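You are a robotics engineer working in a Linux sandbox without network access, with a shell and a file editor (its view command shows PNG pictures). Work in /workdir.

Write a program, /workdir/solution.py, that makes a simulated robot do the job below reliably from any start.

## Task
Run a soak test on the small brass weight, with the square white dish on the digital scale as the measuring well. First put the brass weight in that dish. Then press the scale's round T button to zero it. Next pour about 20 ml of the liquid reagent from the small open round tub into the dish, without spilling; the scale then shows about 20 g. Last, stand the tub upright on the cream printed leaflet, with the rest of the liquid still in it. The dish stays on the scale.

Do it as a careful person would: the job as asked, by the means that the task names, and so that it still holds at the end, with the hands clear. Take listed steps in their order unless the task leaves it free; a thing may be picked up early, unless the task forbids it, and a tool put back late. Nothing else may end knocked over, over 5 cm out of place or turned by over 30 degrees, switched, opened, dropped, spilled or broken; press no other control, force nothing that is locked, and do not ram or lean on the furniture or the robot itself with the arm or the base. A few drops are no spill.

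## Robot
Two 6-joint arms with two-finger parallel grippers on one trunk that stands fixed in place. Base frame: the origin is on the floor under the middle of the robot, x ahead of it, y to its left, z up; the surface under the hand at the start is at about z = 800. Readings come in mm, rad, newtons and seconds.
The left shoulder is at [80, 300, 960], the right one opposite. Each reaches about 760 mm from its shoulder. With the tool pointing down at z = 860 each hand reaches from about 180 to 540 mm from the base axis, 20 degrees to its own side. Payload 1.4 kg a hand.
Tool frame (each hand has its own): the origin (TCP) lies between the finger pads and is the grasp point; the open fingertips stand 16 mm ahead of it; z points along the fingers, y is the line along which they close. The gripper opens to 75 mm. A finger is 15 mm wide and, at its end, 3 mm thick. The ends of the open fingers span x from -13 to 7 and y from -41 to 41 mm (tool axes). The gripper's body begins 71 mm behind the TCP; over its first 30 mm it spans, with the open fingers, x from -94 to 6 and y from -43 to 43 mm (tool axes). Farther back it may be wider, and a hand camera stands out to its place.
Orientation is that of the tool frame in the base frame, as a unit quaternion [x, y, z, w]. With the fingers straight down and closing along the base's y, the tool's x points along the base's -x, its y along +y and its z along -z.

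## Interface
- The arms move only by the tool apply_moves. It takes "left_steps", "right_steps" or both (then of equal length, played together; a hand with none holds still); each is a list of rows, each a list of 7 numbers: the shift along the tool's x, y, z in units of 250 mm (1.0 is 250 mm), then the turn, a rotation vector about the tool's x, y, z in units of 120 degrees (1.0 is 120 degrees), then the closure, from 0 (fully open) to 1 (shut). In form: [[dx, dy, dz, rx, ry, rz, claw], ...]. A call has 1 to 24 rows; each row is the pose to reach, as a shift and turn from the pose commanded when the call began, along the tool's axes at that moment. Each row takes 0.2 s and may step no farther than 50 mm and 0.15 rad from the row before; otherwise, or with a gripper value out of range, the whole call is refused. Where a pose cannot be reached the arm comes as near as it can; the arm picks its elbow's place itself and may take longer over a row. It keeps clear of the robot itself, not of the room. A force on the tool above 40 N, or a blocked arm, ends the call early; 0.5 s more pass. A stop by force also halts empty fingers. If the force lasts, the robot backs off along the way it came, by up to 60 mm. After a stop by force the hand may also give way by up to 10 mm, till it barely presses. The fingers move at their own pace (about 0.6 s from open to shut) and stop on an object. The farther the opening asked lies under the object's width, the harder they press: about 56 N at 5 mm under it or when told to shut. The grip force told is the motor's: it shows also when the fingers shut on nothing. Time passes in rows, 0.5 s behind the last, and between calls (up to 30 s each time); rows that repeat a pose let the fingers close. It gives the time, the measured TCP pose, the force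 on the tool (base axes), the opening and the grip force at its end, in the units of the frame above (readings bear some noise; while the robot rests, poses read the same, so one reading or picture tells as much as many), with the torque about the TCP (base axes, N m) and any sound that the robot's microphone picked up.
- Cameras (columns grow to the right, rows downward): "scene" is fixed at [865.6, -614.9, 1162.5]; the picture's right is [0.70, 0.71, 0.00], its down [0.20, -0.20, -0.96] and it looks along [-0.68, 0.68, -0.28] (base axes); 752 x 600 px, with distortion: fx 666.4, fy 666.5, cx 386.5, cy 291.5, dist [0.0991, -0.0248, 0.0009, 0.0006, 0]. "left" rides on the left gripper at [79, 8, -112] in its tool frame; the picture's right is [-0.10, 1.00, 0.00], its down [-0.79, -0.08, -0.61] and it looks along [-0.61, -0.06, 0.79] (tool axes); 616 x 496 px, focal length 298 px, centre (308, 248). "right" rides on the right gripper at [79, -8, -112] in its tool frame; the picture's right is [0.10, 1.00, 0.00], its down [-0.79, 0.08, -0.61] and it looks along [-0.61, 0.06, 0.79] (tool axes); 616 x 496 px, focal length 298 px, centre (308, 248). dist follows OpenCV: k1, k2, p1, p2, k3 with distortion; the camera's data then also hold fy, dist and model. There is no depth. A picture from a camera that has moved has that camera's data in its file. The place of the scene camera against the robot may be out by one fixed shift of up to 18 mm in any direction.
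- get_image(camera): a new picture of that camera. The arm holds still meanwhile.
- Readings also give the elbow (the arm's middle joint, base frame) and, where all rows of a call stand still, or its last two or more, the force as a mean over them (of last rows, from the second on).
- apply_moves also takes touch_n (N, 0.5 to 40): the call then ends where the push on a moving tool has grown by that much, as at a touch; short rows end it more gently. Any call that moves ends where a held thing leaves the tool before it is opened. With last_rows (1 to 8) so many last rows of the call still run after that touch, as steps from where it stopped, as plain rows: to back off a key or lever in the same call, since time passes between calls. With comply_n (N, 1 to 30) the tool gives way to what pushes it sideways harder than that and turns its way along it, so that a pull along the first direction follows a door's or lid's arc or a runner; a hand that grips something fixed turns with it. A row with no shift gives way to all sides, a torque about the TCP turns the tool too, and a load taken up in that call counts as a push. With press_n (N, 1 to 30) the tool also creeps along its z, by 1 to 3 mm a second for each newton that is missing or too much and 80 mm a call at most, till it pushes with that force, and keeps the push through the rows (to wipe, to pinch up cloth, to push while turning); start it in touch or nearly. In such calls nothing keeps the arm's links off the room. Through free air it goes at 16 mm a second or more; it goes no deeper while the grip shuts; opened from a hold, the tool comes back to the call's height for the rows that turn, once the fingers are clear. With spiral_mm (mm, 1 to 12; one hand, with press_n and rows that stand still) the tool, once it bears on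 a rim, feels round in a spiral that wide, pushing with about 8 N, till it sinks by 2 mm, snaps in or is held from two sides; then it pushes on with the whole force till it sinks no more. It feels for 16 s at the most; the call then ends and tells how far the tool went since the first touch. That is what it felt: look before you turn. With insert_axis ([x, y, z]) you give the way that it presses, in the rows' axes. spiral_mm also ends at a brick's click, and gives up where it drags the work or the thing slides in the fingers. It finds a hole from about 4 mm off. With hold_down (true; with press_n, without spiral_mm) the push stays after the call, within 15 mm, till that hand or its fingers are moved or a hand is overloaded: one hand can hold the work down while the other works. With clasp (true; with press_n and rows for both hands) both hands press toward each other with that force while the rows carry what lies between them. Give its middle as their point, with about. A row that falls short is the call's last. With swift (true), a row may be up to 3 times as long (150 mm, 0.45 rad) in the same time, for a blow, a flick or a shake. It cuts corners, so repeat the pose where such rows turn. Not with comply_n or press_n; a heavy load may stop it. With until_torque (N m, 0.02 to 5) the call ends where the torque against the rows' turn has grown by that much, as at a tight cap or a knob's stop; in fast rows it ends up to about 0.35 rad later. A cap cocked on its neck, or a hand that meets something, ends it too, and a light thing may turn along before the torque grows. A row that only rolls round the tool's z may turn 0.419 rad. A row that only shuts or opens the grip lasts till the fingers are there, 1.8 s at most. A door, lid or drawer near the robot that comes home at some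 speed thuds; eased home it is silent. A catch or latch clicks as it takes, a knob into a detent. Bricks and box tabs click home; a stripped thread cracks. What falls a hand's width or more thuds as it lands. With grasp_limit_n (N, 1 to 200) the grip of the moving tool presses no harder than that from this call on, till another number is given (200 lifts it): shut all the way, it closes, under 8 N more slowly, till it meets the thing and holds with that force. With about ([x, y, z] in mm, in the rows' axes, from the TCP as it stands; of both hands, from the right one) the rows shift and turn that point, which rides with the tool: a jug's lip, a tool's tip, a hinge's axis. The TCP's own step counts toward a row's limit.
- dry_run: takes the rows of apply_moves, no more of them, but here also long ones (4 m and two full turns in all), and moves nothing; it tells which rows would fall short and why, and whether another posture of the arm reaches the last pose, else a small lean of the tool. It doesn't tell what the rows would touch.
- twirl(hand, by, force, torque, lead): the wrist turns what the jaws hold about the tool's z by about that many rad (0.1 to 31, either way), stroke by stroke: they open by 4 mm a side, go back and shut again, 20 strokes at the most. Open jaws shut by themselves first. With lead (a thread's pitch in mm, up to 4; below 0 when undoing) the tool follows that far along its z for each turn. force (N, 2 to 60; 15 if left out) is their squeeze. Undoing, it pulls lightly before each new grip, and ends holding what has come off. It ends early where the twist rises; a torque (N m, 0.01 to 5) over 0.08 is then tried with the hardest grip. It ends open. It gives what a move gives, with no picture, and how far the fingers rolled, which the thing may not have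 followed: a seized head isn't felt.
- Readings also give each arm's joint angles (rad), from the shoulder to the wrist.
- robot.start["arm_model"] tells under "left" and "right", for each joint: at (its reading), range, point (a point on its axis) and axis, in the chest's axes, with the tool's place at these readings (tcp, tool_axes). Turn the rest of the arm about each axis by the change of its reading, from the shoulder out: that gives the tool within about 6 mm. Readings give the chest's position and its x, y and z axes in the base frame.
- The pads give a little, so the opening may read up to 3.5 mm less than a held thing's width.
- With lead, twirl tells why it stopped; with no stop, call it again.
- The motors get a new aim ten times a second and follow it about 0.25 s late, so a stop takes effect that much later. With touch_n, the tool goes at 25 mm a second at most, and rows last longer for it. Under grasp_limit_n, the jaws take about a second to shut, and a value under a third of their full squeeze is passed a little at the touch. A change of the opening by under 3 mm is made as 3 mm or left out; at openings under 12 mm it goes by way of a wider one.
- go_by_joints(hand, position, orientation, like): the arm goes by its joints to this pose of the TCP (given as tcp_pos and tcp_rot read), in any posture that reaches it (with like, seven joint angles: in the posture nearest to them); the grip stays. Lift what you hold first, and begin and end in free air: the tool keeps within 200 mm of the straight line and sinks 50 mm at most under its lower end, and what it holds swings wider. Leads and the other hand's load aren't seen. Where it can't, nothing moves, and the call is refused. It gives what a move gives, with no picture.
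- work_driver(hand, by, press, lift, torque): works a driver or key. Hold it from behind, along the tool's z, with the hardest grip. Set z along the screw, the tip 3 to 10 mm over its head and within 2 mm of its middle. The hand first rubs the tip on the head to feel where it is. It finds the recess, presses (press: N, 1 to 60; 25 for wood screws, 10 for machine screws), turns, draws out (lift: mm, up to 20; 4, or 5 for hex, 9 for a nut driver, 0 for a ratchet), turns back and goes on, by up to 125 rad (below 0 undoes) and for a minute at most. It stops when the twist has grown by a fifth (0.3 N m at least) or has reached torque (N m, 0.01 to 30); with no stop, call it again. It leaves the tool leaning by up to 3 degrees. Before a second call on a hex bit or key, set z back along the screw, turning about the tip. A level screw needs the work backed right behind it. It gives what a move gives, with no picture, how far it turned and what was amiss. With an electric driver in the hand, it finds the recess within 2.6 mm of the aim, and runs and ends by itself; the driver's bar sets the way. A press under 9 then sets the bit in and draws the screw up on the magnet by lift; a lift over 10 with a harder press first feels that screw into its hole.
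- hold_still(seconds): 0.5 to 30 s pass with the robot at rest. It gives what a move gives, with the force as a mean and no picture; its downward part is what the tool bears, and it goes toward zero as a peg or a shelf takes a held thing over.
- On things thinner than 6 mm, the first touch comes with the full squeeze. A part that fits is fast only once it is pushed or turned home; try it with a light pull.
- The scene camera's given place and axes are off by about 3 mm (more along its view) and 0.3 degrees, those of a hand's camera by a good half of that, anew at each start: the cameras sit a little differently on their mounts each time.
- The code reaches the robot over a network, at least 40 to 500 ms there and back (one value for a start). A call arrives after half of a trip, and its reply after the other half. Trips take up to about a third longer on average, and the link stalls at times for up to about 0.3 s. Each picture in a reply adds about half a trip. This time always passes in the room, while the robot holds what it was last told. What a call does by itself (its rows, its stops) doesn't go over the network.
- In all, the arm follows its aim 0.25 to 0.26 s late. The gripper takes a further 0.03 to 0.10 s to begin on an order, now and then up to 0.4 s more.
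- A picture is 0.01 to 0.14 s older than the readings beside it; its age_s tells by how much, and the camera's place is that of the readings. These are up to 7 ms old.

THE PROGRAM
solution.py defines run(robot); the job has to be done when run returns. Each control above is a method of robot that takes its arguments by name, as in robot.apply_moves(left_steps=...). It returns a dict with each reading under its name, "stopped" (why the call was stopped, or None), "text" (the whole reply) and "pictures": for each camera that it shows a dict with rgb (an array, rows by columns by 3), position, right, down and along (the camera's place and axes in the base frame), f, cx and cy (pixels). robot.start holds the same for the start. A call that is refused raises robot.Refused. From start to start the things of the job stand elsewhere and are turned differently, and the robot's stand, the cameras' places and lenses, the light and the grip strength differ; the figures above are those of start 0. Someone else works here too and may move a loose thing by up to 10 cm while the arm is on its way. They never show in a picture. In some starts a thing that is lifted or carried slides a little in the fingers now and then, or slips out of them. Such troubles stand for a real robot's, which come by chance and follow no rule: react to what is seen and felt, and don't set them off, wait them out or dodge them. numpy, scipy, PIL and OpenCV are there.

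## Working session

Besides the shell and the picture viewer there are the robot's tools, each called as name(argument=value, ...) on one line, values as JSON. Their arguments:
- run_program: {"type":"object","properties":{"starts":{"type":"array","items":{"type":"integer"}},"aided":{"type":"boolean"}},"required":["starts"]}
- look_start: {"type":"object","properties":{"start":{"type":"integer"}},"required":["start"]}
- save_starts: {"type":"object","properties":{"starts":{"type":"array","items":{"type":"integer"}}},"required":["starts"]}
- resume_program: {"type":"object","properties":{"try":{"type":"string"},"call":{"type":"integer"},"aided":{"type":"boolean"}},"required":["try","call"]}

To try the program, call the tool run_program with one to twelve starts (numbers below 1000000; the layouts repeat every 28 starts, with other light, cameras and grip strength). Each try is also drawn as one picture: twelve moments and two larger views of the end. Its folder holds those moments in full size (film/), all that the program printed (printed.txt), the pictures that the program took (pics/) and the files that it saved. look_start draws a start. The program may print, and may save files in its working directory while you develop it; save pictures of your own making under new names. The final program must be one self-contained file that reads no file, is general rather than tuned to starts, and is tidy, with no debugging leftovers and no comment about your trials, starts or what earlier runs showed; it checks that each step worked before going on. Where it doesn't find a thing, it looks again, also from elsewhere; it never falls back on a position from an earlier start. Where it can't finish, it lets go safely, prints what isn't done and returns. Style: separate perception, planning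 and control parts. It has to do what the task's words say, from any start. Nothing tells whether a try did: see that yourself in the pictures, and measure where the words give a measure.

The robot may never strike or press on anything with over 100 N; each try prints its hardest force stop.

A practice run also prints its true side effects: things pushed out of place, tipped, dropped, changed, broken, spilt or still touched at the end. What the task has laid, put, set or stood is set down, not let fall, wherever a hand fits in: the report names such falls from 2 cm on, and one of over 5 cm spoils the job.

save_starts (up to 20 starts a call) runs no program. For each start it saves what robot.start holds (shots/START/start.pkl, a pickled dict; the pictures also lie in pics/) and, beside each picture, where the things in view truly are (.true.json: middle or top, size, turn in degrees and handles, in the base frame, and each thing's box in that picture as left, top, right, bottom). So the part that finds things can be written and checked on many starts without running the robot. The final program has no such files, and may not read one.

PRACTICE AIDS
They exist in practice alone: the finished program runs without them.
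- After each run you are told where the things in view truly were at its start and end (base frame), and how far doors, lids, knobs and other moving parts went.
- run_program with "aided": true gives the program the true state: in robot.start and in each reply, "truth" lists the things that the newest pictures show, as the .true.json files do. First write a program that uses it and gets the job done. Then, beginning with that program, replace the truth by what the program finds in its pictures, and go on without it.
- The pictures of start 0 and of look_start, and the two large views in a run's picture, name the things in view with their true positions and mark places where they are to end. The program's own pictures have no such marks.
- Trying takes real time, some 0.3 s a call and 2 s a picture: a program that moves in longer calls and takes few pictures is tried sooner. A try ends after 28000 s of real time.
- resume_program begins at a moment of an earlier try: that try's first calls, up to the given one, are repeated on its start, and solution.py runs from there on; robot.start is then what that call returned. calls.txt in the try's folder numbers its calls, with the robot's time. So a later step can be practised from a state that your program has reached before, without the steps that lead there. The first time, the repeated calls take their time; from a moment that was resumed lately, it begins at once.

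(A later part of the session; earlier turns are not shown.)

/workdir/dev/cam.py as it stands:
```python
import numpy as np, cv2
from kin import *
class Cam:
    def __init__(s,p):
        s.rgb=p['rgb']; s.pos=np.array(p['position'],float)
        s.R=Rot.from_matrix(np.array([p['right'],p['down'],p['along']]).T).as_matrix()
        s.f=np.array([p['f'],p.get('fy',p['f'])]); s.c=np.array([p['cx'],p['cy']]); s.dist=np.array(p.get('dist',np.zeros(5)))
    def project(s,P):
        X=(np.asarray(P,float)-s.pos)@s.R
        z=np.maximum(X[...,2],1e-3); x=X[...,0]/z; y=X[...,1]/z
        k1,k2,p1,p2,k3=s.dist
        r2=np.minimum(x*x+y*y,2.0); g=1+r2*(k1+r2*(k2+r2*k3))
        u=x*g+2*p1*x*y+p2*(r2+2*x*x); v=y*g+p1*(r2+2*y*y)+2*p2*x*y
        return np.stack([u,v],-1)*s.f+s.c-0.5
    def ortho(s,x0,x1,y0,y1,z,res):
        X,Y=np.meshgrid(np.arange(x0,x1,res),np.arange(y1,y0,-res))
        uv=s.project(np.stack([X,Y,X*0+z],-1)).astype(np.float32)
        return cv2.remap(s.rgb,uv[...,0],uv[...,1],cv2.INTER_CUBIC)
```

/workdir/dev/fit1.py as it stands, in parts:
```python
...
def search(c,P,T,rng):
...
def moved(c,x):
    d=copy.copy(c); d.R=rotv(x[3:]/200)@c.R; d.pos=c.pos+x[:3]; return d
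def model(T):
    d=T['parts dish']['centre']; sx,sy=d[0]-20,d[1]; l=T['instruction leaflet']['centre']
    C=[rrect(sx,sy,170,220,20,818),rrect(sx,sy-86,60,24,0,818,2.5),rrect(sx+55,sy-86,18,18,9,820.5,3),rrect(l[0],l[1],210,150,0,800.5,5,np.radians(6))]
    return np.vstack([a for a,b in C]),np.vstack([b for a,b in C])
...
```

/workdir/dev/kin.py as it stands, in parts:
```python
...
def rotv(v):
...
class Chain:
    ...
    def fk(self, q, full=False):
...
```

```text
truly, at the start (base frame, mm): brass ballast weight middle [492.0, -384.0, 807.0], turned 65.0 degrees; parts dish middle [520.0, -150.0, 829.0], turned 0.0 degrees; kitchen scale tare button middle [555.0, -236.0, 819.0], slid to -0.0 (shut 0.0, open 2.0); ballast tub middle [442.0, 58.0, 829.0], turned -38.0 degrees; instruction leaflet middle [640.0, 90.0, 800.0], its own corners [[528.0, 154.0, 800.0], [543.0, 4.0, 800.0], [752.0, 26.0, 800.0], [737.0, 176.0, 800.0]], 100% lying open; pod motor middle [614.0, -464.0, 823.0], turned 0.0 degrees; toothed track middle [610.0, -465.0, 802.0], slid to -0.0 (shut -130.0, open 140.0); sponge middle [740.0, 560.0, 876.0]; sticky tab middle [827.0, 222.0, 801.0], turned 8.0 degrees
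truly, at the end (base frame, mm): brass ballast weight middle [492.0, -384.0, 807.0], turned 65.0 degrees; parts dish middle [520.0, -150.0, 829.0], turned 0.0 degrees; kitchen scale tare button middle [555.0, -236.0, 819.0], slid to -0.0 (shut 0.0, open 2.0); ballast tub middle [442.0, 58.0, 829.0], turned -38.0 degrees; instruction leaflet middle [640.0, 90.0, 800.0], its own corners [[528.0, 154.0, 800.0], [543.0, 4.0, 800.0], [752.0, 26.0, 800.0], [737.0, 176.0, 800.0]], 100% lying open; kitchen scale middle [500.0, -150.0, 809.0], turned 0.0 degrees; sticky tab middle [833.0, 178.0, 801.0], turned 8.0 degrees; release card middle [830.0, 200.0, 800.0], turned 8.0 degrees; sticky tab middle [827.0, 222.0, 801.0], turned 8.0 degrees; yellow side fin middle [826.0, 45.0, 801.0], turned 80.0 degrees; pod motor middle [614.0, -464.0, 823.0], turned 0.0 degrees; toothed track middle [610.0, -465.0, 802.0], slid to -0.0 (shut -130.0, open 140.0); yellow side fin middle [944.0, 33.0, 801.0], turned 105.0 degrees
truly, parts that move: kitchen scale tare button slides from 0 (shut) to 2 (open) mm: -0 at the start, -0 to -0 on the way, -0 at the end; toothed track slides from -130 (shut) to 140 (open) mm: -0 at the start, -0 to -0 on the way, -0 at the end; tail left key slides from 0 (shut) to 2 (open) mm: -0 at the start, -0 to -0 on the way, -0 at the end; tail right key slides from 0 (shut) to 2 (open) mm: -0 at the start, -0 to -0 on the way, -0 at the end; channel switch slides from 0 (shut) to 8 (open) mm: 8 at the start, 8 to 8 on the way, 8 at the end; remote power switch slides from 0 (shut) to 8 (open) mm: 0 at the start, 0 to 0 on the way, 0 at the end; battery lid turns from 0 (shut) to 105 (open) degrees: -0 at the start, -0 to -0 on the way, -0 at the end; pod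 power switch slides from 0 (shut) to 6 (open) mm: 0 at the start, 0 to 0 on the way, 0 at the end
right t 1.1 cmd [ 269.6 -589.   966.4] err [ 0.   1.3 -5.9] [ 0.6  0.5 -0.1] F [-0.4, 1.3, -2.6] w 75.0 0.1 None []
left t 2.2 cmd [397.1 297.4 966. ] err [-0.9  0.5 -6. ] [ 0.1  0.9 -0. ] F [-1.7, -0.9, -2.8] w 75.0 0.1 None []
right t 4.5 cmd [ 300. -300. 1080.] err [ 2.4 -0.4 -1.9] [0.3 0.4 0.2] F [3.1, -1.5, 1.5] w 75.0 0.0 None []
right t 6.1 cmd [ 340. -220. 1110.] err [-2.8 -2.4 -1.5] [-0.1  0.6 -0.7] F [-4.2, -3.2, -4.0] w 75.0 0.0 None []
right t 7.8 cmd [ 444.4 -169.  1017.2] err [ 0.5 -1.7  2.9] [ 0.5 -0.4 -0.1] F [-7.6, -4.3, -5.2] w 75.0 0.1 None []
right t 9.6 cmd [ 447.2 -200.7  981. ] err [ 0.8 -0.3 -3.4] [-0.5  0.7 -0.2] F [5.7, 1.9, 2.7] w 75.0 0.1 None []
right t 11.9 cmd [ 441.7 -143.7  986.8] err [-0.4 -2.   1.8] [ 0.6 -0.2  0.2] F [-5.8, -2.4, -2.0] w 75.0 0.0 None []
right t 13.9 cmd [ 393.2 -186.5  956.6] err [0.2 0.4 0.2] [-0.3  0.3 -0.4] F [5.5, 2.7, 3.1] w 75.0 0.1 None []
right t 15.6 cmd [ 490.  -243.9  921.3] err [-1.7  0.5  2.9] [-0.2 -0.6 -0.2] F [-8.9, 0.3, -2.6] w 75.0 0.2 None []
right t 17.6 cmd [ 448.8 -243.5  938.7] err [ 0.9 -1.2 -2.1] [ 0.2  0.7 -0. ] F [6.8, -0.1, 1.0] w 75.0 0.0 None []
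right t 19.5 cmd [ 502.8 -386.1  919.4] err [-0.6 -0.1  0.5] [ 0.5 -0.3  0.3] F [-11.5, 3.0, -3.3] w 75.0 0.0 None []
right t 21.8 cmd [ 300. -400. 1050.] err [ 3.8 -1.4 -1.6] [-0.1 -0.2 -0. ] F [4.1, -1.2, 4.1] w 75.0 0.0 None []
left t 23.5 cmd [ 290.  200. 1080.] err [-0.7 -0.7 -3.4] [-0.1  0.7 -0. ] F [0.9, 0.9, -1.4] w 75.0 0.1 None []
left t 25.1 cmd [ 330.  120. 1110.] err [-2.1  1.2  0.8] [0.1 0.5 0.2] F [-4.1, 3.0, -6.3] w 75.0 0.0 None []
left t 27.0 cmd [432.2  64.2 969.2] err [-2.4 -0.9  0.8] [-0.1 -0.1 -0.5] F [-7.3, 3.9, -3.9] w 75.0 0.0 None []
left t 28.5 cmd [416.2  74.3 928.5] err [ 0.9 -1.5 -2.7] [ 0.4  0.5 -0.2] F [6.1, -4.9, 1.6] w 75.0 0.0 None []
skip [ 500. -150.  818.] 350 50 0
left t 30.6 cmd [ 398.3 -101.1  956.6] err [0.4 0.5 2.9] [-0.1  0.1 -0.3] F [-4.9, 8.1, -2.1] w 75.0 0.0 None []
left t 32.9 cmd [462.6 -43.5 956.6] err [-1.4  0.5  2. ] [ 0.1 -0.3  0.3] F [-6.4, 3.9, -2.2] w 75.0 0.0 None []
left t 35.5 cmd [571.2 114.9 963. ] err [-3.8  0.3  0.7] [ 0.1  0.3 -0.4] F [-5.3, 2.0, 0.2] w 75.0 0.0 None []
left t 37.0 cmd [568.8 115.8 907.3] err [ -2.3   1.2 -11. ] [0.6 1.4 0. ] F [9.7, -3.0, -0.1] w 75.0 0.0 None []

start 111: the program ran to its end; ended at 38 s after 39 calls; force stops 0; side effects: none; picture: runs/006_start111/film.png
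truly, at the start (base frame, mm): brass ballast weight middle [305.0, -131.0, 807.0], turned 120.0 degrees; parts dish middle [520.0, -50.0, 829.0], turned 0.0 degrees; kitchen scale tare button middle [555.0, -136.0, 819.0], slid to -0.0 (shut 0.0, open 2.0); ballast tub middle [340.0, 111.0, 829.0], turned -162.0 degrees; instruction leaflet middle [640.0, 190.0, 800.0], its own corners [[528.0, 254.0, 800.0], [543.0, 104.0, 800.0], [752.0, 126.0, 800.0], [737.0, 276.0, 800.0]], 100% lying open; pod motor middle [614.0, -364.0, 823.0], turned 0.0 degrees; toothed track middle [610.0, -365.0, 802.0], slid to -0.0 (shut -130.0, open 140.0); kitchen scale middle [500.0, -50.0, 809.0], turned 0.0 degrees; tail lead middle [734.0, -346.0, 804.0]; tail left key middle [808.0, -262.0, 831.0], slid to -0.0 (shut 0.0, open 2.0); sticky tab middle [827.0, 322.0, 801.0], turned 8.0 degrees; release card middle [830.0, 300.0, 800.0], turned 8.0 degrees; sticky tab middle [833.0, 278.0, 801.0], turned 8.0 degrees
truly, at the end (base frame, mm): brass ballast weight middle [305.0, -131.0, 807.0], turned 120.0 degrees; parts dish middle [520.0, -50.0, 829.0], turned 0.0 degrees; kitchen scale tare button middle [555.0, -136.0, 819.0], slid to -0.0 (shut 0.0, open 2.0); ballast tub middle [340.0, 111.0, 829.0], turned -162.0 degrees; instruction leaflet middle [640.0, 190.0, 800.0], its own corners [[528.0, 254.0, 800.0], [543.0, 104.0, 800.0], [752.0, 126.0, 800.0], [737.0, 276.0, 800.0]], 100% lying open; sticky tab middle [833.0, 278.0, 801.0], turned 8.0 degrees; release card middle [830.0, 300.0, 800.0], turned 8.0 degrees; yellow side fin middle [826.0, 145.0, 801.0], turned 80.0 degrees; kitchen scale middle [500.0, -50.0, 809.0], turned 0.0 degrees; sticky tab middle [827.0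, 322.0, 801.0], turned 8.0 degrees; pod motor middle [614.0, -364.0, 823.0], turned 0.0 degrees; yellow side fin middle [944.0, 133.0, 801.0], turned 105.0 degrees; toothed track middle [610.0, -365.0, 802.0], slid to -0.0 (shut -130.0, open 140.0); charger plug middle [560.0, -631.0, 805.0], turned 0.0 degrees; yellow tail fin middle [880.0, -90.0, 803.0], turned 0.0 degrees; lid middle [940.0, 440.0, 805.0], turned 0.0 degrees
truly, parts that move: kitchen scale tare button slides from 0 (shut) to 2 (open) mm: -0 at the start, -0 to -0 on the way, -0 at the end; toothed track slides from -130 (shut) to 140 (open) mm: -0 at the start, -0 to -0 on the way, -0 at the end; tail left key slides from 0 (shut) to 2 (open) mm: -0 at the start, -0 to -0 on the way, -0 at the end; tail right key slides from 0 (shut) to 2 (open) mm: -0 at the start, -0 to -0 on the way, -0 at the end; pod power switch slides from 0 (shut) to 6 (open) mm: 0 at the start, 0 to 0 on the way, 0 at the end; battery lid turns from 0 (shut) to 105 (open) degrees: -0 at the start, -0 to -0 on the way, -0 at the end; climb key slides from 0 (shut) to 2 (open) mm: -0 at the start, -0 to -0 on the way, -0 at the end; dive key slides from 0 (shut) to 2 (open) mm: -0 at the start, -0 to -0 on the way, -0 at the end
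right t 1.1 cmd [ 397.3 -303.3  964.4] err [-1.  -0.2 -7.5] [ 0.  1. -0.] F [1.8, 0.2, -1.8] w 75.0 0.1 None []
left t 2.1 cmd [397.4 297.6 965.2] err [-0.2 -0.9 -7.2] [-0.1  0.8 -0.1] F [0.8, 0.2, -2.5] w 75.0 0.1 None []
right t 3.6 cmd [ 300. -300. 1080.] err [ 4.1 -3.  -2. ] [-0.5  0.2 -0.1] F [0.6, 0.5, -0.9] w 75.0 0.0 None []
right t 5.1 cmd [ 340. -220. 1110.] err [-3.4 -5.5 -1.4] [-0.5  0.5 -0.8] F [-4.3, -2.8, -6.6] w 75.0 0.1 None []
right t 7.2 cmd [ 448.9  -79.  1017.2] err [-0.1 -1.5  2.4] [ 0.3 -0.1  0. ] F [-9.2, -5.8, -5.7] w 75.0 0.1 None []
right t 8.9 cmd [ 457.6 -109.6  981. ] err [-0.5 -0.6 -4.8] [-0.6  0.5 -0.1] F [8.5, 3.8, 2.5] w 75.0 0.0 None []
right t 11.3 cmd [441.5 -54.7 986.8] err [-1.4 -1.   1.6] [ 0.3 -0.3  0. ] F [-5.9, -5.6, -3.2] w 75.0 0.1 None []
right t 13.2 cmd [ 401.9 -105.7  956.6] err [-0.1  0.  -1.5] [-0.4  0.6 -0.3] F [4.3, 3.9, 2.2] w 75.0 0.1 None []
right t 14.9 cmd [ 491.9 -145.8  921.3] err [-1.5  2.7  2.2] [-0.1 -0.3 -0.3] F [-9.6, -1.8, -2.8] w 75.0 0.0 None []
right t 17.0 cmd [ 451.5 -154.1  938.7] err [ 0.8  0.9 -3.9] [-0.3  0.7  0.2] F [4.6, 0.2, 0.2] w 75.0 0.1 None []
right t 18.7 cmd [ 314.  -124.8  919.4] err [ 2.3 -0.   1.3] [-0.  -0.2  0.2] F [-3.1, -2.0, 0.4] w 75.0 0.2 None []
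right t 21.2 cmd [ 300. -400. 1050.] err [-1.9 -0.8  0.5] [-0.3 -0.1 -0.2] F [-3.0, 1.2, -2.6] w 75.0 0.1 None []
left t 22.9 cmd [ 290.  200. 1080.] err [-1.4  0.6 -4.2] [0.1 0.6 0.3] F [3.0, -0.4, 1.8] w 75.0 0.1 None []
left t 24.4 cmd [ 330.  120. 1110.] err [-0.6  1.4 -2.9] [0.2 0.2 0.5] F [1.1, -0.1, 0.7] w 75.0 0.1 None []
left t 26.2 cmd [330.4 117.5 969.2] err [2.  0.1 2.2] [-0.7 -0.7 -0.2] F [-1.9, 2.8, 0.6] w 75.0 0.1 None []
left t 27.7 cmd [314.7 128.1 928.5] err [-0.3  1.4 -2. ] [0.3 0.2 0.1] F [3.7, -3.5, 0.8] w 75.0 0.0 None []
left t 29.6 cmd [ 417.6   15.5 1019.3] err [ 1.6  4.2 -1. ] [-0.1 -0.3  0.1] F [-8.5, 7.0, -6.2] w 75.0 0.0 None []
left t 31.4 cmd [393.  -14.2 956.6] err [ 0.6 -1.  -5.4] [ 0.7  1.  -0.2] F [5.0, -5.3, 1.3] w 75.0 0.0 None []
left t 33.7 cmd [449.6  51.  956.6] err [-2.  -0.2  2.1] [-0.3 -0.6  0.2] F [-2.4, 0.4, -1.5] w 75.0 0.0 None []
left t 36.2 cmd [568.1 203.6 963. ] err [ 1.3 -1.9  5.2] [-0.2 -1.  -0.6] F [-12.2, 1.9, -5.5] w 75.0 0.0 None []
left t 37.7 cmd [565.6 204.1 907.3] err [ 1.8 -1.1 -1.1] [ 0.2  0.5 -0.3] F [8.1, -2.5, 1.3] w 75.0 0.1 None []

start 113: the program ran to its end; ended at 29 s after 31 calls; force stops 0; side effects: none; picture: runs/006_start113/film.png
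truly, at the start (base frame, mm): brass ballast weight middle [587.0, -299.0, 807.0], turned 60.0 degrees; parts dish middle [570.0, -150.0, 829.0], turned 0.0 degrees; kitchen scale tare button middle [605.0, -236.0, 819.0], slid to -0.0 (shut 0.0, open 2.0); ballast tub middle [512.0, 133.0, 829.0], turned 14.0 degrees; instruction leaflet middle [690.0, 90.0, 800.0], its own corners [[578.0, 154.0, 800.0], [593.0, 4.0, 800.0], [802.0, 26.0, 800.0], [787.0, 176.0, 800.0]], 100% lying open; pod motor middle [664.0, -464.0, 823.0], turned 0.0 degrees; toothed track middle [660.0, -465.0, 802.0], slid to -0.0 (shut -130.0, open 140.0)
truly, at the end (base frame, mm): brass ballast weight middle [587.0, -299.0, 807.0], turned 60.0 degrees; parts dish middle [570.0, -150.0, 829.0], turned 0.0 degrees; kitchen scale tare button middle [605.0, -236.0, 819.0], slid to -0.0 (shut 0.0, open 2.0); ballast tub middle [512.0, 133.0, 829.0], turned 14.0 degrees; instruction leaflet middle [690.0, 90.0, 800.0], its own corners [[578.0, 154.0, 800.0], [593.0, 4.0, 800.0], [802.0, 26.0, 800.0], [787.0, 176.0, 800.0]], 100% lying open; kitchen scale middle [550.0, -150.0, 809.0], turned 0.0 degrees; sticky tab middle [883.0, 178.0, 801.0], turned 8.0 degrees; release card middle [880.0, 200.0, 800.0], turned 8.0 degrees; sticky tab middle [877.0, 222.0, 801.0], turned 8.0 degrees; yellow side fin middle [876.0, 45.0, 801.0], turned 80.0 degrees; yellow side fin middle [994.0, 33.0, 801.0], turned 105.0 degrees; pod motor middle [664.0, -464.0, 823.0], turned 0.0 degrees; toothed track middle [660.0, -465.0, 802.0], slid to -0.0 (shut -130.0, open 140.0); lid middle [990.0, 340.0, 805.0], turned 0.0 degrees
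truly, parts that move: kitchen scale tare button slides from 0 (shut) to 2 (open) mm: -0 at the start, -0 to -0 on the way, -0 at the end; toothed track slides from -130 (shut) to 140 (open) mm: -0 at the start, -0 to -0 on the way, -0 at the end; tail left key slides from 0 (shut) to 2 (open) mm: -0 at the start, -0 to -0 on the way, -0 at the end; tail right key slides from 0 (shut) to 2 (open) mm: -0 at the start, -0 to -0 on the way, -0 at the end; battery lid turns from 0 (shut) to 105 (open) degrees: -0 at the start, -0 to -0 on the way, -0 at the end; climb key slides from 0 (shut) to 2 (open) mm: -0 at the start, -0 to -0 on the way, -0 at the end; dive key slides from 0 (shut) to 2 (open) mm: -0 at the start, -0 to -0 on the way, -0 at the end; channel switch slides from 0 (shut) to 8 (open) mm: 8 at the start, 8 to 8 on the way, 8 at the end
right t 1.0 cmd [ 285.6 -572.4  967.3] err [-2.6  3.8 -4.5] [0.6 0.7 0.1] F [-1.6, 1.4, -3.8] w 74.9 0.1 None []
left t 1.9 cmd [398.4 302.4 965.4] err [-1.4  0.  -7. ] [0.1 0.9 0. ] F [2.8, -0.4, -1.0] w 74.9 0.1 None []
right t 4.1 cmd [ 300. -300. 1080.] err [ 2.6 -0.1 -4.5] [0.2 0.8 0.5] F [0.9, -0.5, -1.5] w 74.9 0.0 None []
right t 5.5 cmd [ 340. -220. 1110.] err [-0.9 -1.5 -0.5] [-0.2  0.4 -0.5] F [-3.8, -1.4, -6.4] w 74.9 0.0 None []
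right t 7.2 cmd [ 493.8 -167.2 1017.2] err [-1.4 -1.2  4. ] [ 0.1 -0.3  0.1] F [0.2, -1.2, 0.3] w 74.9 0.1 None []
right t 8.7 cmd [ 495.7 -199.   981. ] err [ 0.   1.4 -1.8] [-0.4  0.6 -0.2] F [5.4, 2.4, 2.6] w 74.9 0.0 None []
right t 10.8 cmd [ 491.9 -141.9  986.8] err [-1.3 -1.2  2.7] [ 0.  -0.2  0.1] F [-8.5, -4.4, -4.2] w 74.9 0.1 None []
right t 12.4 cmd [ 442.1 -183.   956.6] err [ 1.3  1.6 -0.6] [-0.1  0.4 -0.2] F [4.9, 1.5, 1.3] w 74.9 0.0 None []
right t 13.9 cmd [ 539.9 -243.8  921.3] err [-2.5  1.5  4.2] [-0.2 -0.5 -0.4] F [-8.0, 0.7, -1.1] w 74.9 0.0 None []
right t 15.6 cmd [ 498.7 -242.7  938.7] err [-0.8 -1.  -2.5] [-0.1  0.9  0. ] F [-0.4, -0.9, -0.1] w 74.9 0.0 None []
skip [ 587. -299.  807.] 230 70 0
right t 17.6 cmd [ 300. -400. 1050.] err [ 0.  -0.3 -2.6] [ 0.3  0.8 -0.2] F [0.7, 0.8, -3.1] w 74.9 0.1 None []
left t 19.2 cmd [ 290.  200. 1080.] err [-2.9 -1.4 -4.1] [0.  0.6 0.1] F [-3.2, 2.3, -6.1] w 74.9 0.1 None []
left t 20.4 cmd [ 330.  120. 1110.] err [-3.4  2.2 -0.6] [0.4 0.5 0.5] F [-4.0, 3.9, -6.3] w 74.9 0.1 None []
skip [512. 133. 829.] 260 65 0
left t 22.4 cmd [483.4 143.6 928.5] err [-0.9 -1.6  5. ] [-0.2 -0.6 -0.4] F [-6.2, 2.3, -0.7] w 74.9 0.1 None []
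skip [ 550. -150.  818.] 350 50 0
left t 24.6 cmd [ 445.8 -106.7  956.6] err [-0.5  1.5  4.2] [-0.2 -0.3  0. ] F [-3.4, 3.5, -0.5] w 74.9 0.1 None []
left t 26.6 cmd [506.9 -45.7 956.6] err [ 0.4 -1.1  2.1] [ 0.  -0.6  0.5] F [-9.9, 6.5, -3.6] w 74.9 0.1 None []
skip [690.  90. 800.] 300 50 0
left t 28.7 cmd [618.2 113.9 907.3] err [-3.9  1.   2.2] [ 0.4  0.4 -0.6] F [-6.5, 2.4, -0.1] w 74.9 0.0 None []
```

```bash
cd /workdir/dev; cat > fit2.py <<'E'
from fit1 import *
import sys,glob
np.set_printoptions(suppress=True,linewidth=200)
def about(c,tp,w,dt):
    return np.r_[tp+dt+rotv(w)@(c.pos-tp)-c.pos,w*200]
def gn(c,P,T,x):
    for rng in [14,10,6,4,3,2,2]:
        d=moved(c,x); q,n,ok=search(d,P,T,rng)
        if ok.sum()<20: return x,0,1
        Pk,q,n=P[ok],q[ok],n[ok]
        f=lambda x:((moved(c,x).project(Pk)-q)*n).sum(1)
        r=f(x); J=np.array([(f(x+0.1*e)-r)/0.1 for e in np.eye(6)]).T
        dx=np.zeros(6)
        for _ in range(5):
            w=1/(1+((r+J@dx)/(rng/4))**2)
            dx=-np.linalg.solve(J.T@(w[:,None]*J)+np.eye(6)/900,J.T@(w*r)+x/900)
        x=x+dx
    return x,(np.abs(r+J@dx)<0.7).sum(),ok.sum()
for run in sys.argv[1:]:
    L=pickle.load(open(run+'/log.pkl','rb'))
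    T={t['name']:t for t in L[0]['truth']}
    P,Tg=model(T); out=[]; prev={}
    for k,l in enumerate(L):
        if l['tag']=='move': last=l
        if l['tag']!='pic': continue
        side=list(l['pictures'])[0]
        if side=='scene': continue
        c=Cam(l['pictures'][side]); c.sm=cv2.GaussianBlur(np.sqrt(c.rgb.astype(np.float32)),(0,0),0.8)
        tp=np.array(last[side+'_tcp_pos']); tR=Rot.from_quat(last[side+'_tcp_rot']).as_matrix()
        rs=np.random.RandomState(0)
        X0=[np.zeros(6)]+[about(c,tp,rs.randn(3)*0.05,0) for _ in range(15 if side not in prev else 4)]
        if side in prev: X0+=[about(c,tp,tR@prev[side][0],tR@prev[side][1])]
        best=max([gn(c,P,Tg,x0) for x0 in X0],key=lambda r:r[1])
        x=best[0]; d=moved(c,x)
        dt=d.pos+rotv(x[3:]/200)@(tp-c.pos)-tp
        if best[1]>140: prev[side]=(tR.T@x[3:]/200,tR.T@dt)
        out.append((side,np.array(last[side+'_joint angles']),tp,tR,dt,x[3:]/200,best[1],last[side+'_force'],last[side+'_ft_torque'],k))
    pickle.dump(out,open(run+'/poses.pkl','wb'))
E
time (python3 fit2.py ../runs/006_start10[1-6] & python3 fit2.py ../runs/006_start10[7-9] ../runs/006_start11?; wait)
cat > an2.py <<'E'
from kin import *
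import glob
np.set_printoptions(suppress=True,linewidth=200,precision=1)
st=pickle.load(open('../shots/0/start.pkl','rb'))
for run in sorted(glob.glob('../runs/006_start*')):
    O=pickle.load(open(run+'/poses.pkl','rb'))
    for side in ['right','left']:
        c=Chain(st,side); E=[];TT=[];Js=[];ys=[]
        for o in O:
            if o[0]!=side or o[6]<150: continue
            p,R,P,W=c.fk(o[1][c.USED],True); J=np.vstack([np.cross(W,p-P).T,200*W.T]); y=np.r_[o[4],200*o[5]]
            Js.append(J); ys.append(y); TT.append(np.r_[o[3].T@o[4],np.degrees(o[3].T@o[5])])
        J=np.vstack(Js); y=np.hstack(ys); x=np.linalg.lstsq(J,y,rcond=None)[0]; r=(y-J@x).reshape(-1,6)
        TT=np.array(TT)
        print(run[-3:],side[0],len(TT),'tool mean',TT.mean(0),'sd',TT.std(0),'| joints',np.degrees(x),'res',r.std(0)*[1,1,1,.286,.286,.286])
E
python3 an2.py
```

```text
101 r 8 tool mean [-0.8 -0.7  3.1  2.2  2.5  1.4] sd [1.5 2.7 4.7 0.6 0.9 0.2] | joints [ 0.9  2.5 -3.   2.7  2.8  2.1] res [2.2 2.3 4.2 0.5 0.2 0.1]
101 l 4 tool mean [-0.3 -5.8 -4.9  1.3 -1.8 -3.7] sd [1.5 0.8 2.3 0.4 0.2 0.2] | joints [ 0.1 -1.6  1.6 -1.4 -1.   3.7] res [1.7 1.3 2.9 0.2 0.1 0.2]
102 r 6 tool mean [ 6.2 -3.3 12.1  1.   7.2  2.2] sd [3.7 2.9 8.4 1.2 0.4 0.5] | joints [-0.1  6.3 -5.7  6.4  1.6  1.9] res [2.3 3.3 8.4 0.3 0.3 0.2]
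102 l 6 tool mean [ 0.6 -1.6  2.2  0.5  0.8  1.5] sd [2.4 2.7 2.7 0.4 0.4 0.4] | joints [-0.   1.2 -1.3  1.  -0.8 -1.5] res [1.3 2.4 1.5 0.5 0.2 0.2]
103 r 9 tool mean [-3.7  4.9 -6.  -0.1 -3.   0.4] sd [2.3 2.7 2.2 0.8 0.3 0.4] | joints [ 0.7 -2.3  1.9 -2.5 -0.   1.1] res [1.  2.2 4.1 0.2 0.2 0.2]
103 l 7 tool mean [-0.5 -3.3  0.4  2.2 -1.1 -2.9] sd [1.5 2.3 1.2 0.3 0.5 0.2] | joints [-0.8 -0.6  1.1 -1.4 -2.6  2.1] res [0.6 1.2 2.2 0.3 0.1 0.2]
104 r 8 tool mean [ 1.7 -0.7 -0.7  0.   2.1 -2.5] sd [1.1 1.  1.6 0.6 0.2 0.2] | joints [ 0.3  1.5 -1.9  2.5  0.3 -2.3] res [0.9 0.7 1.8 0.1 0.1 0.2]
104 l 5 tool mean [ 0.3 -3.  -1.7  0.8 -1.2  0. ] sd [2.4 2.1 3.  0.5 0.6 0.3] | joints [ 0.1 -0.3  0.3 -0.6 -0.8  0. ] res [1.1 2.4 3.9 0.7 0.2 0.3]
105 r 8 tool mean [ 0.1  1.1 -3.6 -0.9 -0.2 -2.4] sd [1.2 0.9 0.8 0.1 0.3 0.2] | joints [-0.  -0.4 -0.2  0.4 -1.  -2.4] res [1.5 1.4 1.5 0.1 0.1 0.2]
105 l 6 tool mean [ 1.8 -1.1 -0.7 -0.4  0.6 -3.9] sd [2.4 1.9 2.1 0.3 0.3 0.3] | joints [-0.2  0.6 -0.8  1.1  0.2  3.7] res [1.  2.2 1.9 0.3 0.2 0.1]
106 r 9 tool mean [-0.2  2.3 -3.7  2.3 -0.2 -1.1] sd [0.9 1.2 0.6 0.2 0.7 0.2] | joints [ 1.6 -0.6 -0.   0.2  2.9  0.4] res [1.2 1.6 1.1 0.2 0.1 0.1]
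106 l 5 tool mean [-8.2 -8.1 -3.1 -2.1 -2.6  4.7] sd [2.  1.3 1.4 0.5 0.2 0.2] | joints [ 2.5 -0.1 -0.7 -1.3  2.8 -2.5] res [3.1 3.1 2.6 0.5 0.1 0. ]
107 r 8 tool mean [ 0.6 -1.4 -3.   0.7  0.9  0.2] sd [1.  0.7 1.1 0.3 0.3 0.1] | joints [ 0.2  0.5 -1.3  1.6  0.9  0.3] res [1.6 0.7 1.2 0.1 0.1 0.1]
107 l 4 tool mean [-5.3 -3.3 -2.2 -0.6 -1.1 -0.6] sd [2.6 1.1 1.5 0.2 0.1 0.2] | joints [ 0.6  0.6 -1.4 -0.   0.8  1.1] res [0.8 3.2 1.9 0.1 0.  0.2]
108 r 9 tool mean [ 2.8 -1.2 -2.7  1.5  1.7  4.9] sd [1.7 1.4 0.8 0.5 0.5 0.1] | joints [-0.   0.7 -1.4  2.2  1.7  4.8] res [1.9 0.7 0.9 0.2 0.2 0.2]
108 l 5 tool mean [-4.9 -5.3 -3.7 -2.2 -1.8 -1.9] sd [2.1 1.6 1.3 0.4 0.3 0.2] | joints [ 1.7 -0.4 -0.3 -0.8  2.9  3.3] res [1.3 2.8 2.7 0.2 0.1 0.1]
109 r 8 tool mean [-0.4  3.8 -9.1 -0.1 -2.5  1.7] sd [1.6 1.6 1.3 0.7 0.2 0.4] | joints [ 0.2 -2.7  1.8 -1.5 -0.2  2. ] res [1.1 2.2 3.7 0.1 0.1 0.2]
109 l 4 tool mean [3.2 7.6 1.9 0.2 5.7 0.8] sd [2.8 2.5 3.4 0.2 0.1 0.2] | joints [-1.5  4.8 -5.2  6.1 -0.7 -2.2] res [2.  2.2 2.9 0.1 0.1 0.2]
110 r 8 tool mean [ 3.7  0.9 -0.9  1.8  2.8  1.3] sd [0.8 1.4 2.  0.9 0.7 0.2] | joints [ 0.9  1.7 -2.5  3.5  2.4  2. ] res [0.9 0.9 1.7 0.2 0.1 0.2]
110 l 5 tool mean [-1.6 -4.1 -3.8 -1.9 -0.8 -2.1] sd [2.3 0.9 1.4 0.3 0.4 0.2] | joints [ 1.2 -0.1 -0.5  0.2  2.4  3.2] res [1.7 2.3 2.6 0.1 0.1 0.2]
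111 r 8 tool mean [-0.3  1.5  2.6  0.5  0.9  3.3] sd [1.1 1.  1.  0.4 0.3 0.2] | joints [ 0.1  1.  -1.   0.8  0.6  3.3] res [1.  0.9 0.5 0.3 0.1 0.3]
111 l 6 tool mean [ 3.7 16.7  7.8 -0.5  6.4  5.1] sd [3.  3.7 4.7 1.  0.3 0.9] | joints [-2.3  5.2 -5.2  6.1 -0.8 -6.8] res [1.3 2.1 4.7 0.2 0.2 0.1]
113 r 8 tool mean [-1.8  1.3 -5.2  1.1 -1.1  3. ] sd [1.2 1.6 0.7 0.3 0.4 0.3] | joints [ 0.3 -1.   0.4 -0.5  1.2  3.3] res [1.9 1.1 2.1 0.1 0.2 0.2]
113 l 4 tool mean [-1.1 -0.6  0.5  0.2  2.  -0.3] sd [2.6 2.4 2.6 0.2 0.1 0.5] | joints [-0.3  2.1 -3.1  2.8 -0.6  0.2] res [2.3 2.  0.9 0.1 0.  0.3]
real	0m31.789s
user	1m0.220s
sys	0m0.653s
```

```bash
cd /workdir; ls; ls dev runs; cat dev/kin.py dev/probe_base.py dev/cam.py
```

```text
dev
pics
runs
shots
solution.py
start0
tab.py
dev:
an2.py
cam.py
feas.py
fit1.py
fit2.py
jerr.py
kin.py
lay.py
model.py
mont.py
p1.py
p2.py
p3.py
p4.py
probe_base.py

runs:
003_start0
004_start0
005_start0
006_start101
006_start102
006_start103
006_start104
006_start105
006_start106
006_start107
006_start108
006_start109
006_start110
006_start111
006_start113
import numpy as np, pickle, time
from scipy.spatial.transform import Rotation as Rot

def unit(v):
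    v = np.asarray(v, float)
    return v / np.linalg.norm(v)

def rotv(v):
    v = np.asarray(v, float)
    a = np.sqrt(v @ v)
    if a < 1e-12:
        return np.eye(3)
    x, y, z = v / a
    K = np.array([[0, -z, y], [z, 0, -x], [-y, x, 0]])
    return np.eye(3) + np.sin(a) * K + (1 - np.cos(a)) * (K @ K)

def logr(R):
    return Rot.from_matrix(R).as_rotvec()

def tool_axes(heading, lean, roll=0.0):
    """fingers down, leaning forward by lean toward heading"""
    down = np.diag([-1.0, 1.0, -1.0])
    return rotv([0, 0, heading]) @ rotv([0, -lean, 0]) @ down @ rotv([0, 0, roll])

class Chain:
    USED = [0, 1, 3, 4, 5, 6]
    def __init__(self, start, side):
        m = start['arm_model'][side]
        o = np.array(start['chest position'], float)
        A = np.array(start['chest axes'], float).T
        self.at = np.array(m['at'])[self.USED]
        self.lo, self.hi = np.array(m['range'])[self.USED].T
        self.point = np.array(m['point'])[self.USED] @ A.T + o
        self.axis = np.array([unit(a) for a in np.array(m['axis'])[self.USED] @ A.T])
        self.tcp = A @ np.array(m['tcp']) + o
        self.R = Rot.from_matrix(A @ np.array(m['tool_axes']).T).as_matrix()
    def fk(self, q, full=False):
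        R, t = np.eye(3), np.zeros(3)
        P, W = [], []
        for p, a, d in zip(self.point, self.axis, q - self.at):
            P.append(R @ p + t); W.append(R @ a)
            S = rotv(a * d)
            t = R @ (p - S @ p) + t
            R = R @ S
        if full:
            return R @ self.tcp + t, R @ self.R, np.array(P), np.array(W)
        return R @ self.tcp + t, R @ self.R
    def ik(self, p, R, q=None):
        q = (self.at if q is None else q).copy()
        for _ in range(60):
            p1, R1, P, W = self.fk(q, True)
            e = np.r_[p - p1, 200 * logr(R @ R1.T)]
            if e @ e < 0.01: break
            J = np.vstack([np.cross(W, p1 - P).T, 200 * W.T])
            dq = np.linalg.solve(J.T @ J + 25 * np.eye(6), J.T @ e)
            q = np.clip(q + dq / max(1, np.abs(dq).max() / 0.4), self.lo, self.hi)
        return q, np.sqrt(e @ e)
LOG=[]
def rec(tag, r, **kw):
    d={k:v for k,v in r.items()}
    d['tag']=tag; d.update(kw)
    LOG.append(d)
    return r
def save():
    pickle.dump(LOG,open('log.pkl','wb'))
class H:
    def __init__(s, robot, side):
        s.robot=robot; s.side=side; s.r=robot.start
        s.p,s.R=s.meas(); s.claw=0
        s.ch=Chain(robot.start,side)
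    def meas(s):
        return np.array(s.r[s.side+'_tcp_pos']), Rot.from_quat(s.r[s.side+'_tcp_rot']).as_matrix()
    def go(s,p,R=None,claw=None,step=40,ang=0.13,hold=0,**kw):
        p=np.array(p,float); R=s.R if R is None else R
        if claw is not None: s.claw=claw
        w=logr(s.R.T@R); d=p-s.p
        n=int(max(1,np.ceil(np.linalg.norm(d)/step),np.ceil(np.linalg.norm(w)/ang)))
        poses=[(s.p+d*i/n, s.R@rotv(w*i/n)) for i in range(1,n+1)]+[(p,R)]*hold
        return s.path(poses,**kw)
    def path(s,poses,**kw):
        while poses:
            part,poses=poses[:24],poses[24:]
            rows=[list(s.R.T@(a-s.p)/250)+list(logr(s.R.T@B)/np.radians(120))+[s.claw] for a,B in part]
            rows=[[float(x) for x in r] for r in rows]
            s.r=s.robot.apply_moves(**{s.side+'_steps':rows},**kw)
            s.p,s.R=part[-1]
            rec('move',s.r,side=s.side,cmd=(s.p,s.R))
            m,M=s.meas()
            print(s.side,'t',s.r['clock'],'cmd',s.p.round(1),'err',(m-s.p).round(1),np.degrees(logr(M@s.R.T)).round(1),'F',s.r[s.side+'_force'],'w',s.r[s.side+'_width'],s.r[s.side+'_finger_force'],s.r['stopped'],list(s.r.get('pictures',{})))
            if s.r['stopped']:
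                print(s.r['text'][:600]); s.p,s.R=m,M
                break
        return s.r
    def pic(s,cam=None):
        r=s.robot.get_image(camera=cam or s.side)
        rec('pic',r,side=s.side)
        return r
D=np.radians
def settle(h,p,R,n=4,tol=1.0):
    p=np.array(p,float)
    h.go(p,R)
    for i in range(n):
        m,M=h.meas()
        e=p-m; w=logr(R@M.T)
        print('   settle',e.round(1),np.degrees(w).round(2))
        if np.linalg.norm(e)<tol: break
        h.go(h.p+e,rotv(w)@h.R)
def az(h,p): return np.arctan2(p[1]-h.ch.point[0][1],p[0]-h.ch.point[0][0])
import numpy as np, cv2
from kin import *
class Cam:
    def __init__(s,p):
        s.rgb=p['rgb']; s.pos=np.array(p['position'],float)
        s.R=Rot.from_matrix(np.array([p['right'],p['down'],p['along']]).T).as_matrix()
        s.f=np.array([p['f'],p.get('fy',p['f'])]); s.c=np.array([p['cx'],p['cy']]); s.dist=np.array(p.get('dist',np.zeros(5)))
    def project(s,P):
        X=(np.asarray(P,float)-s.pos)@s.R
        z=np.maximum(X[...,2],1e-3); x=X[...,0]/z; y=X[...,1]/z
        k1,k2,p1,p2,k3=s.dist
        r2=np.minimum(x*x+y*y,2.0); g=1+r2*(k1+r2*(k2+r2*k3))
        u=x*g+2*p1*x*y+p2*(r2+2*x*x); v=y*g+p1*(r2+2*y*y)+2*p2*x*y
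        return np.stack([u,v],-1)*s.f+s.c-0.5
    def ortho(s,x0,x1,y0,y1,z,res):
        X,Y=np.meshgrid(np.arange(x0,x1,res),np.arange(y1,y0,-res))
        uv=s.project(np.stack([X,Y,X*0+z],-1)).astype(np.float32)
        return cv2.remap(s.rgb,uv[...,0],uv[...,1],cv2.INTER_CUBIC)
```

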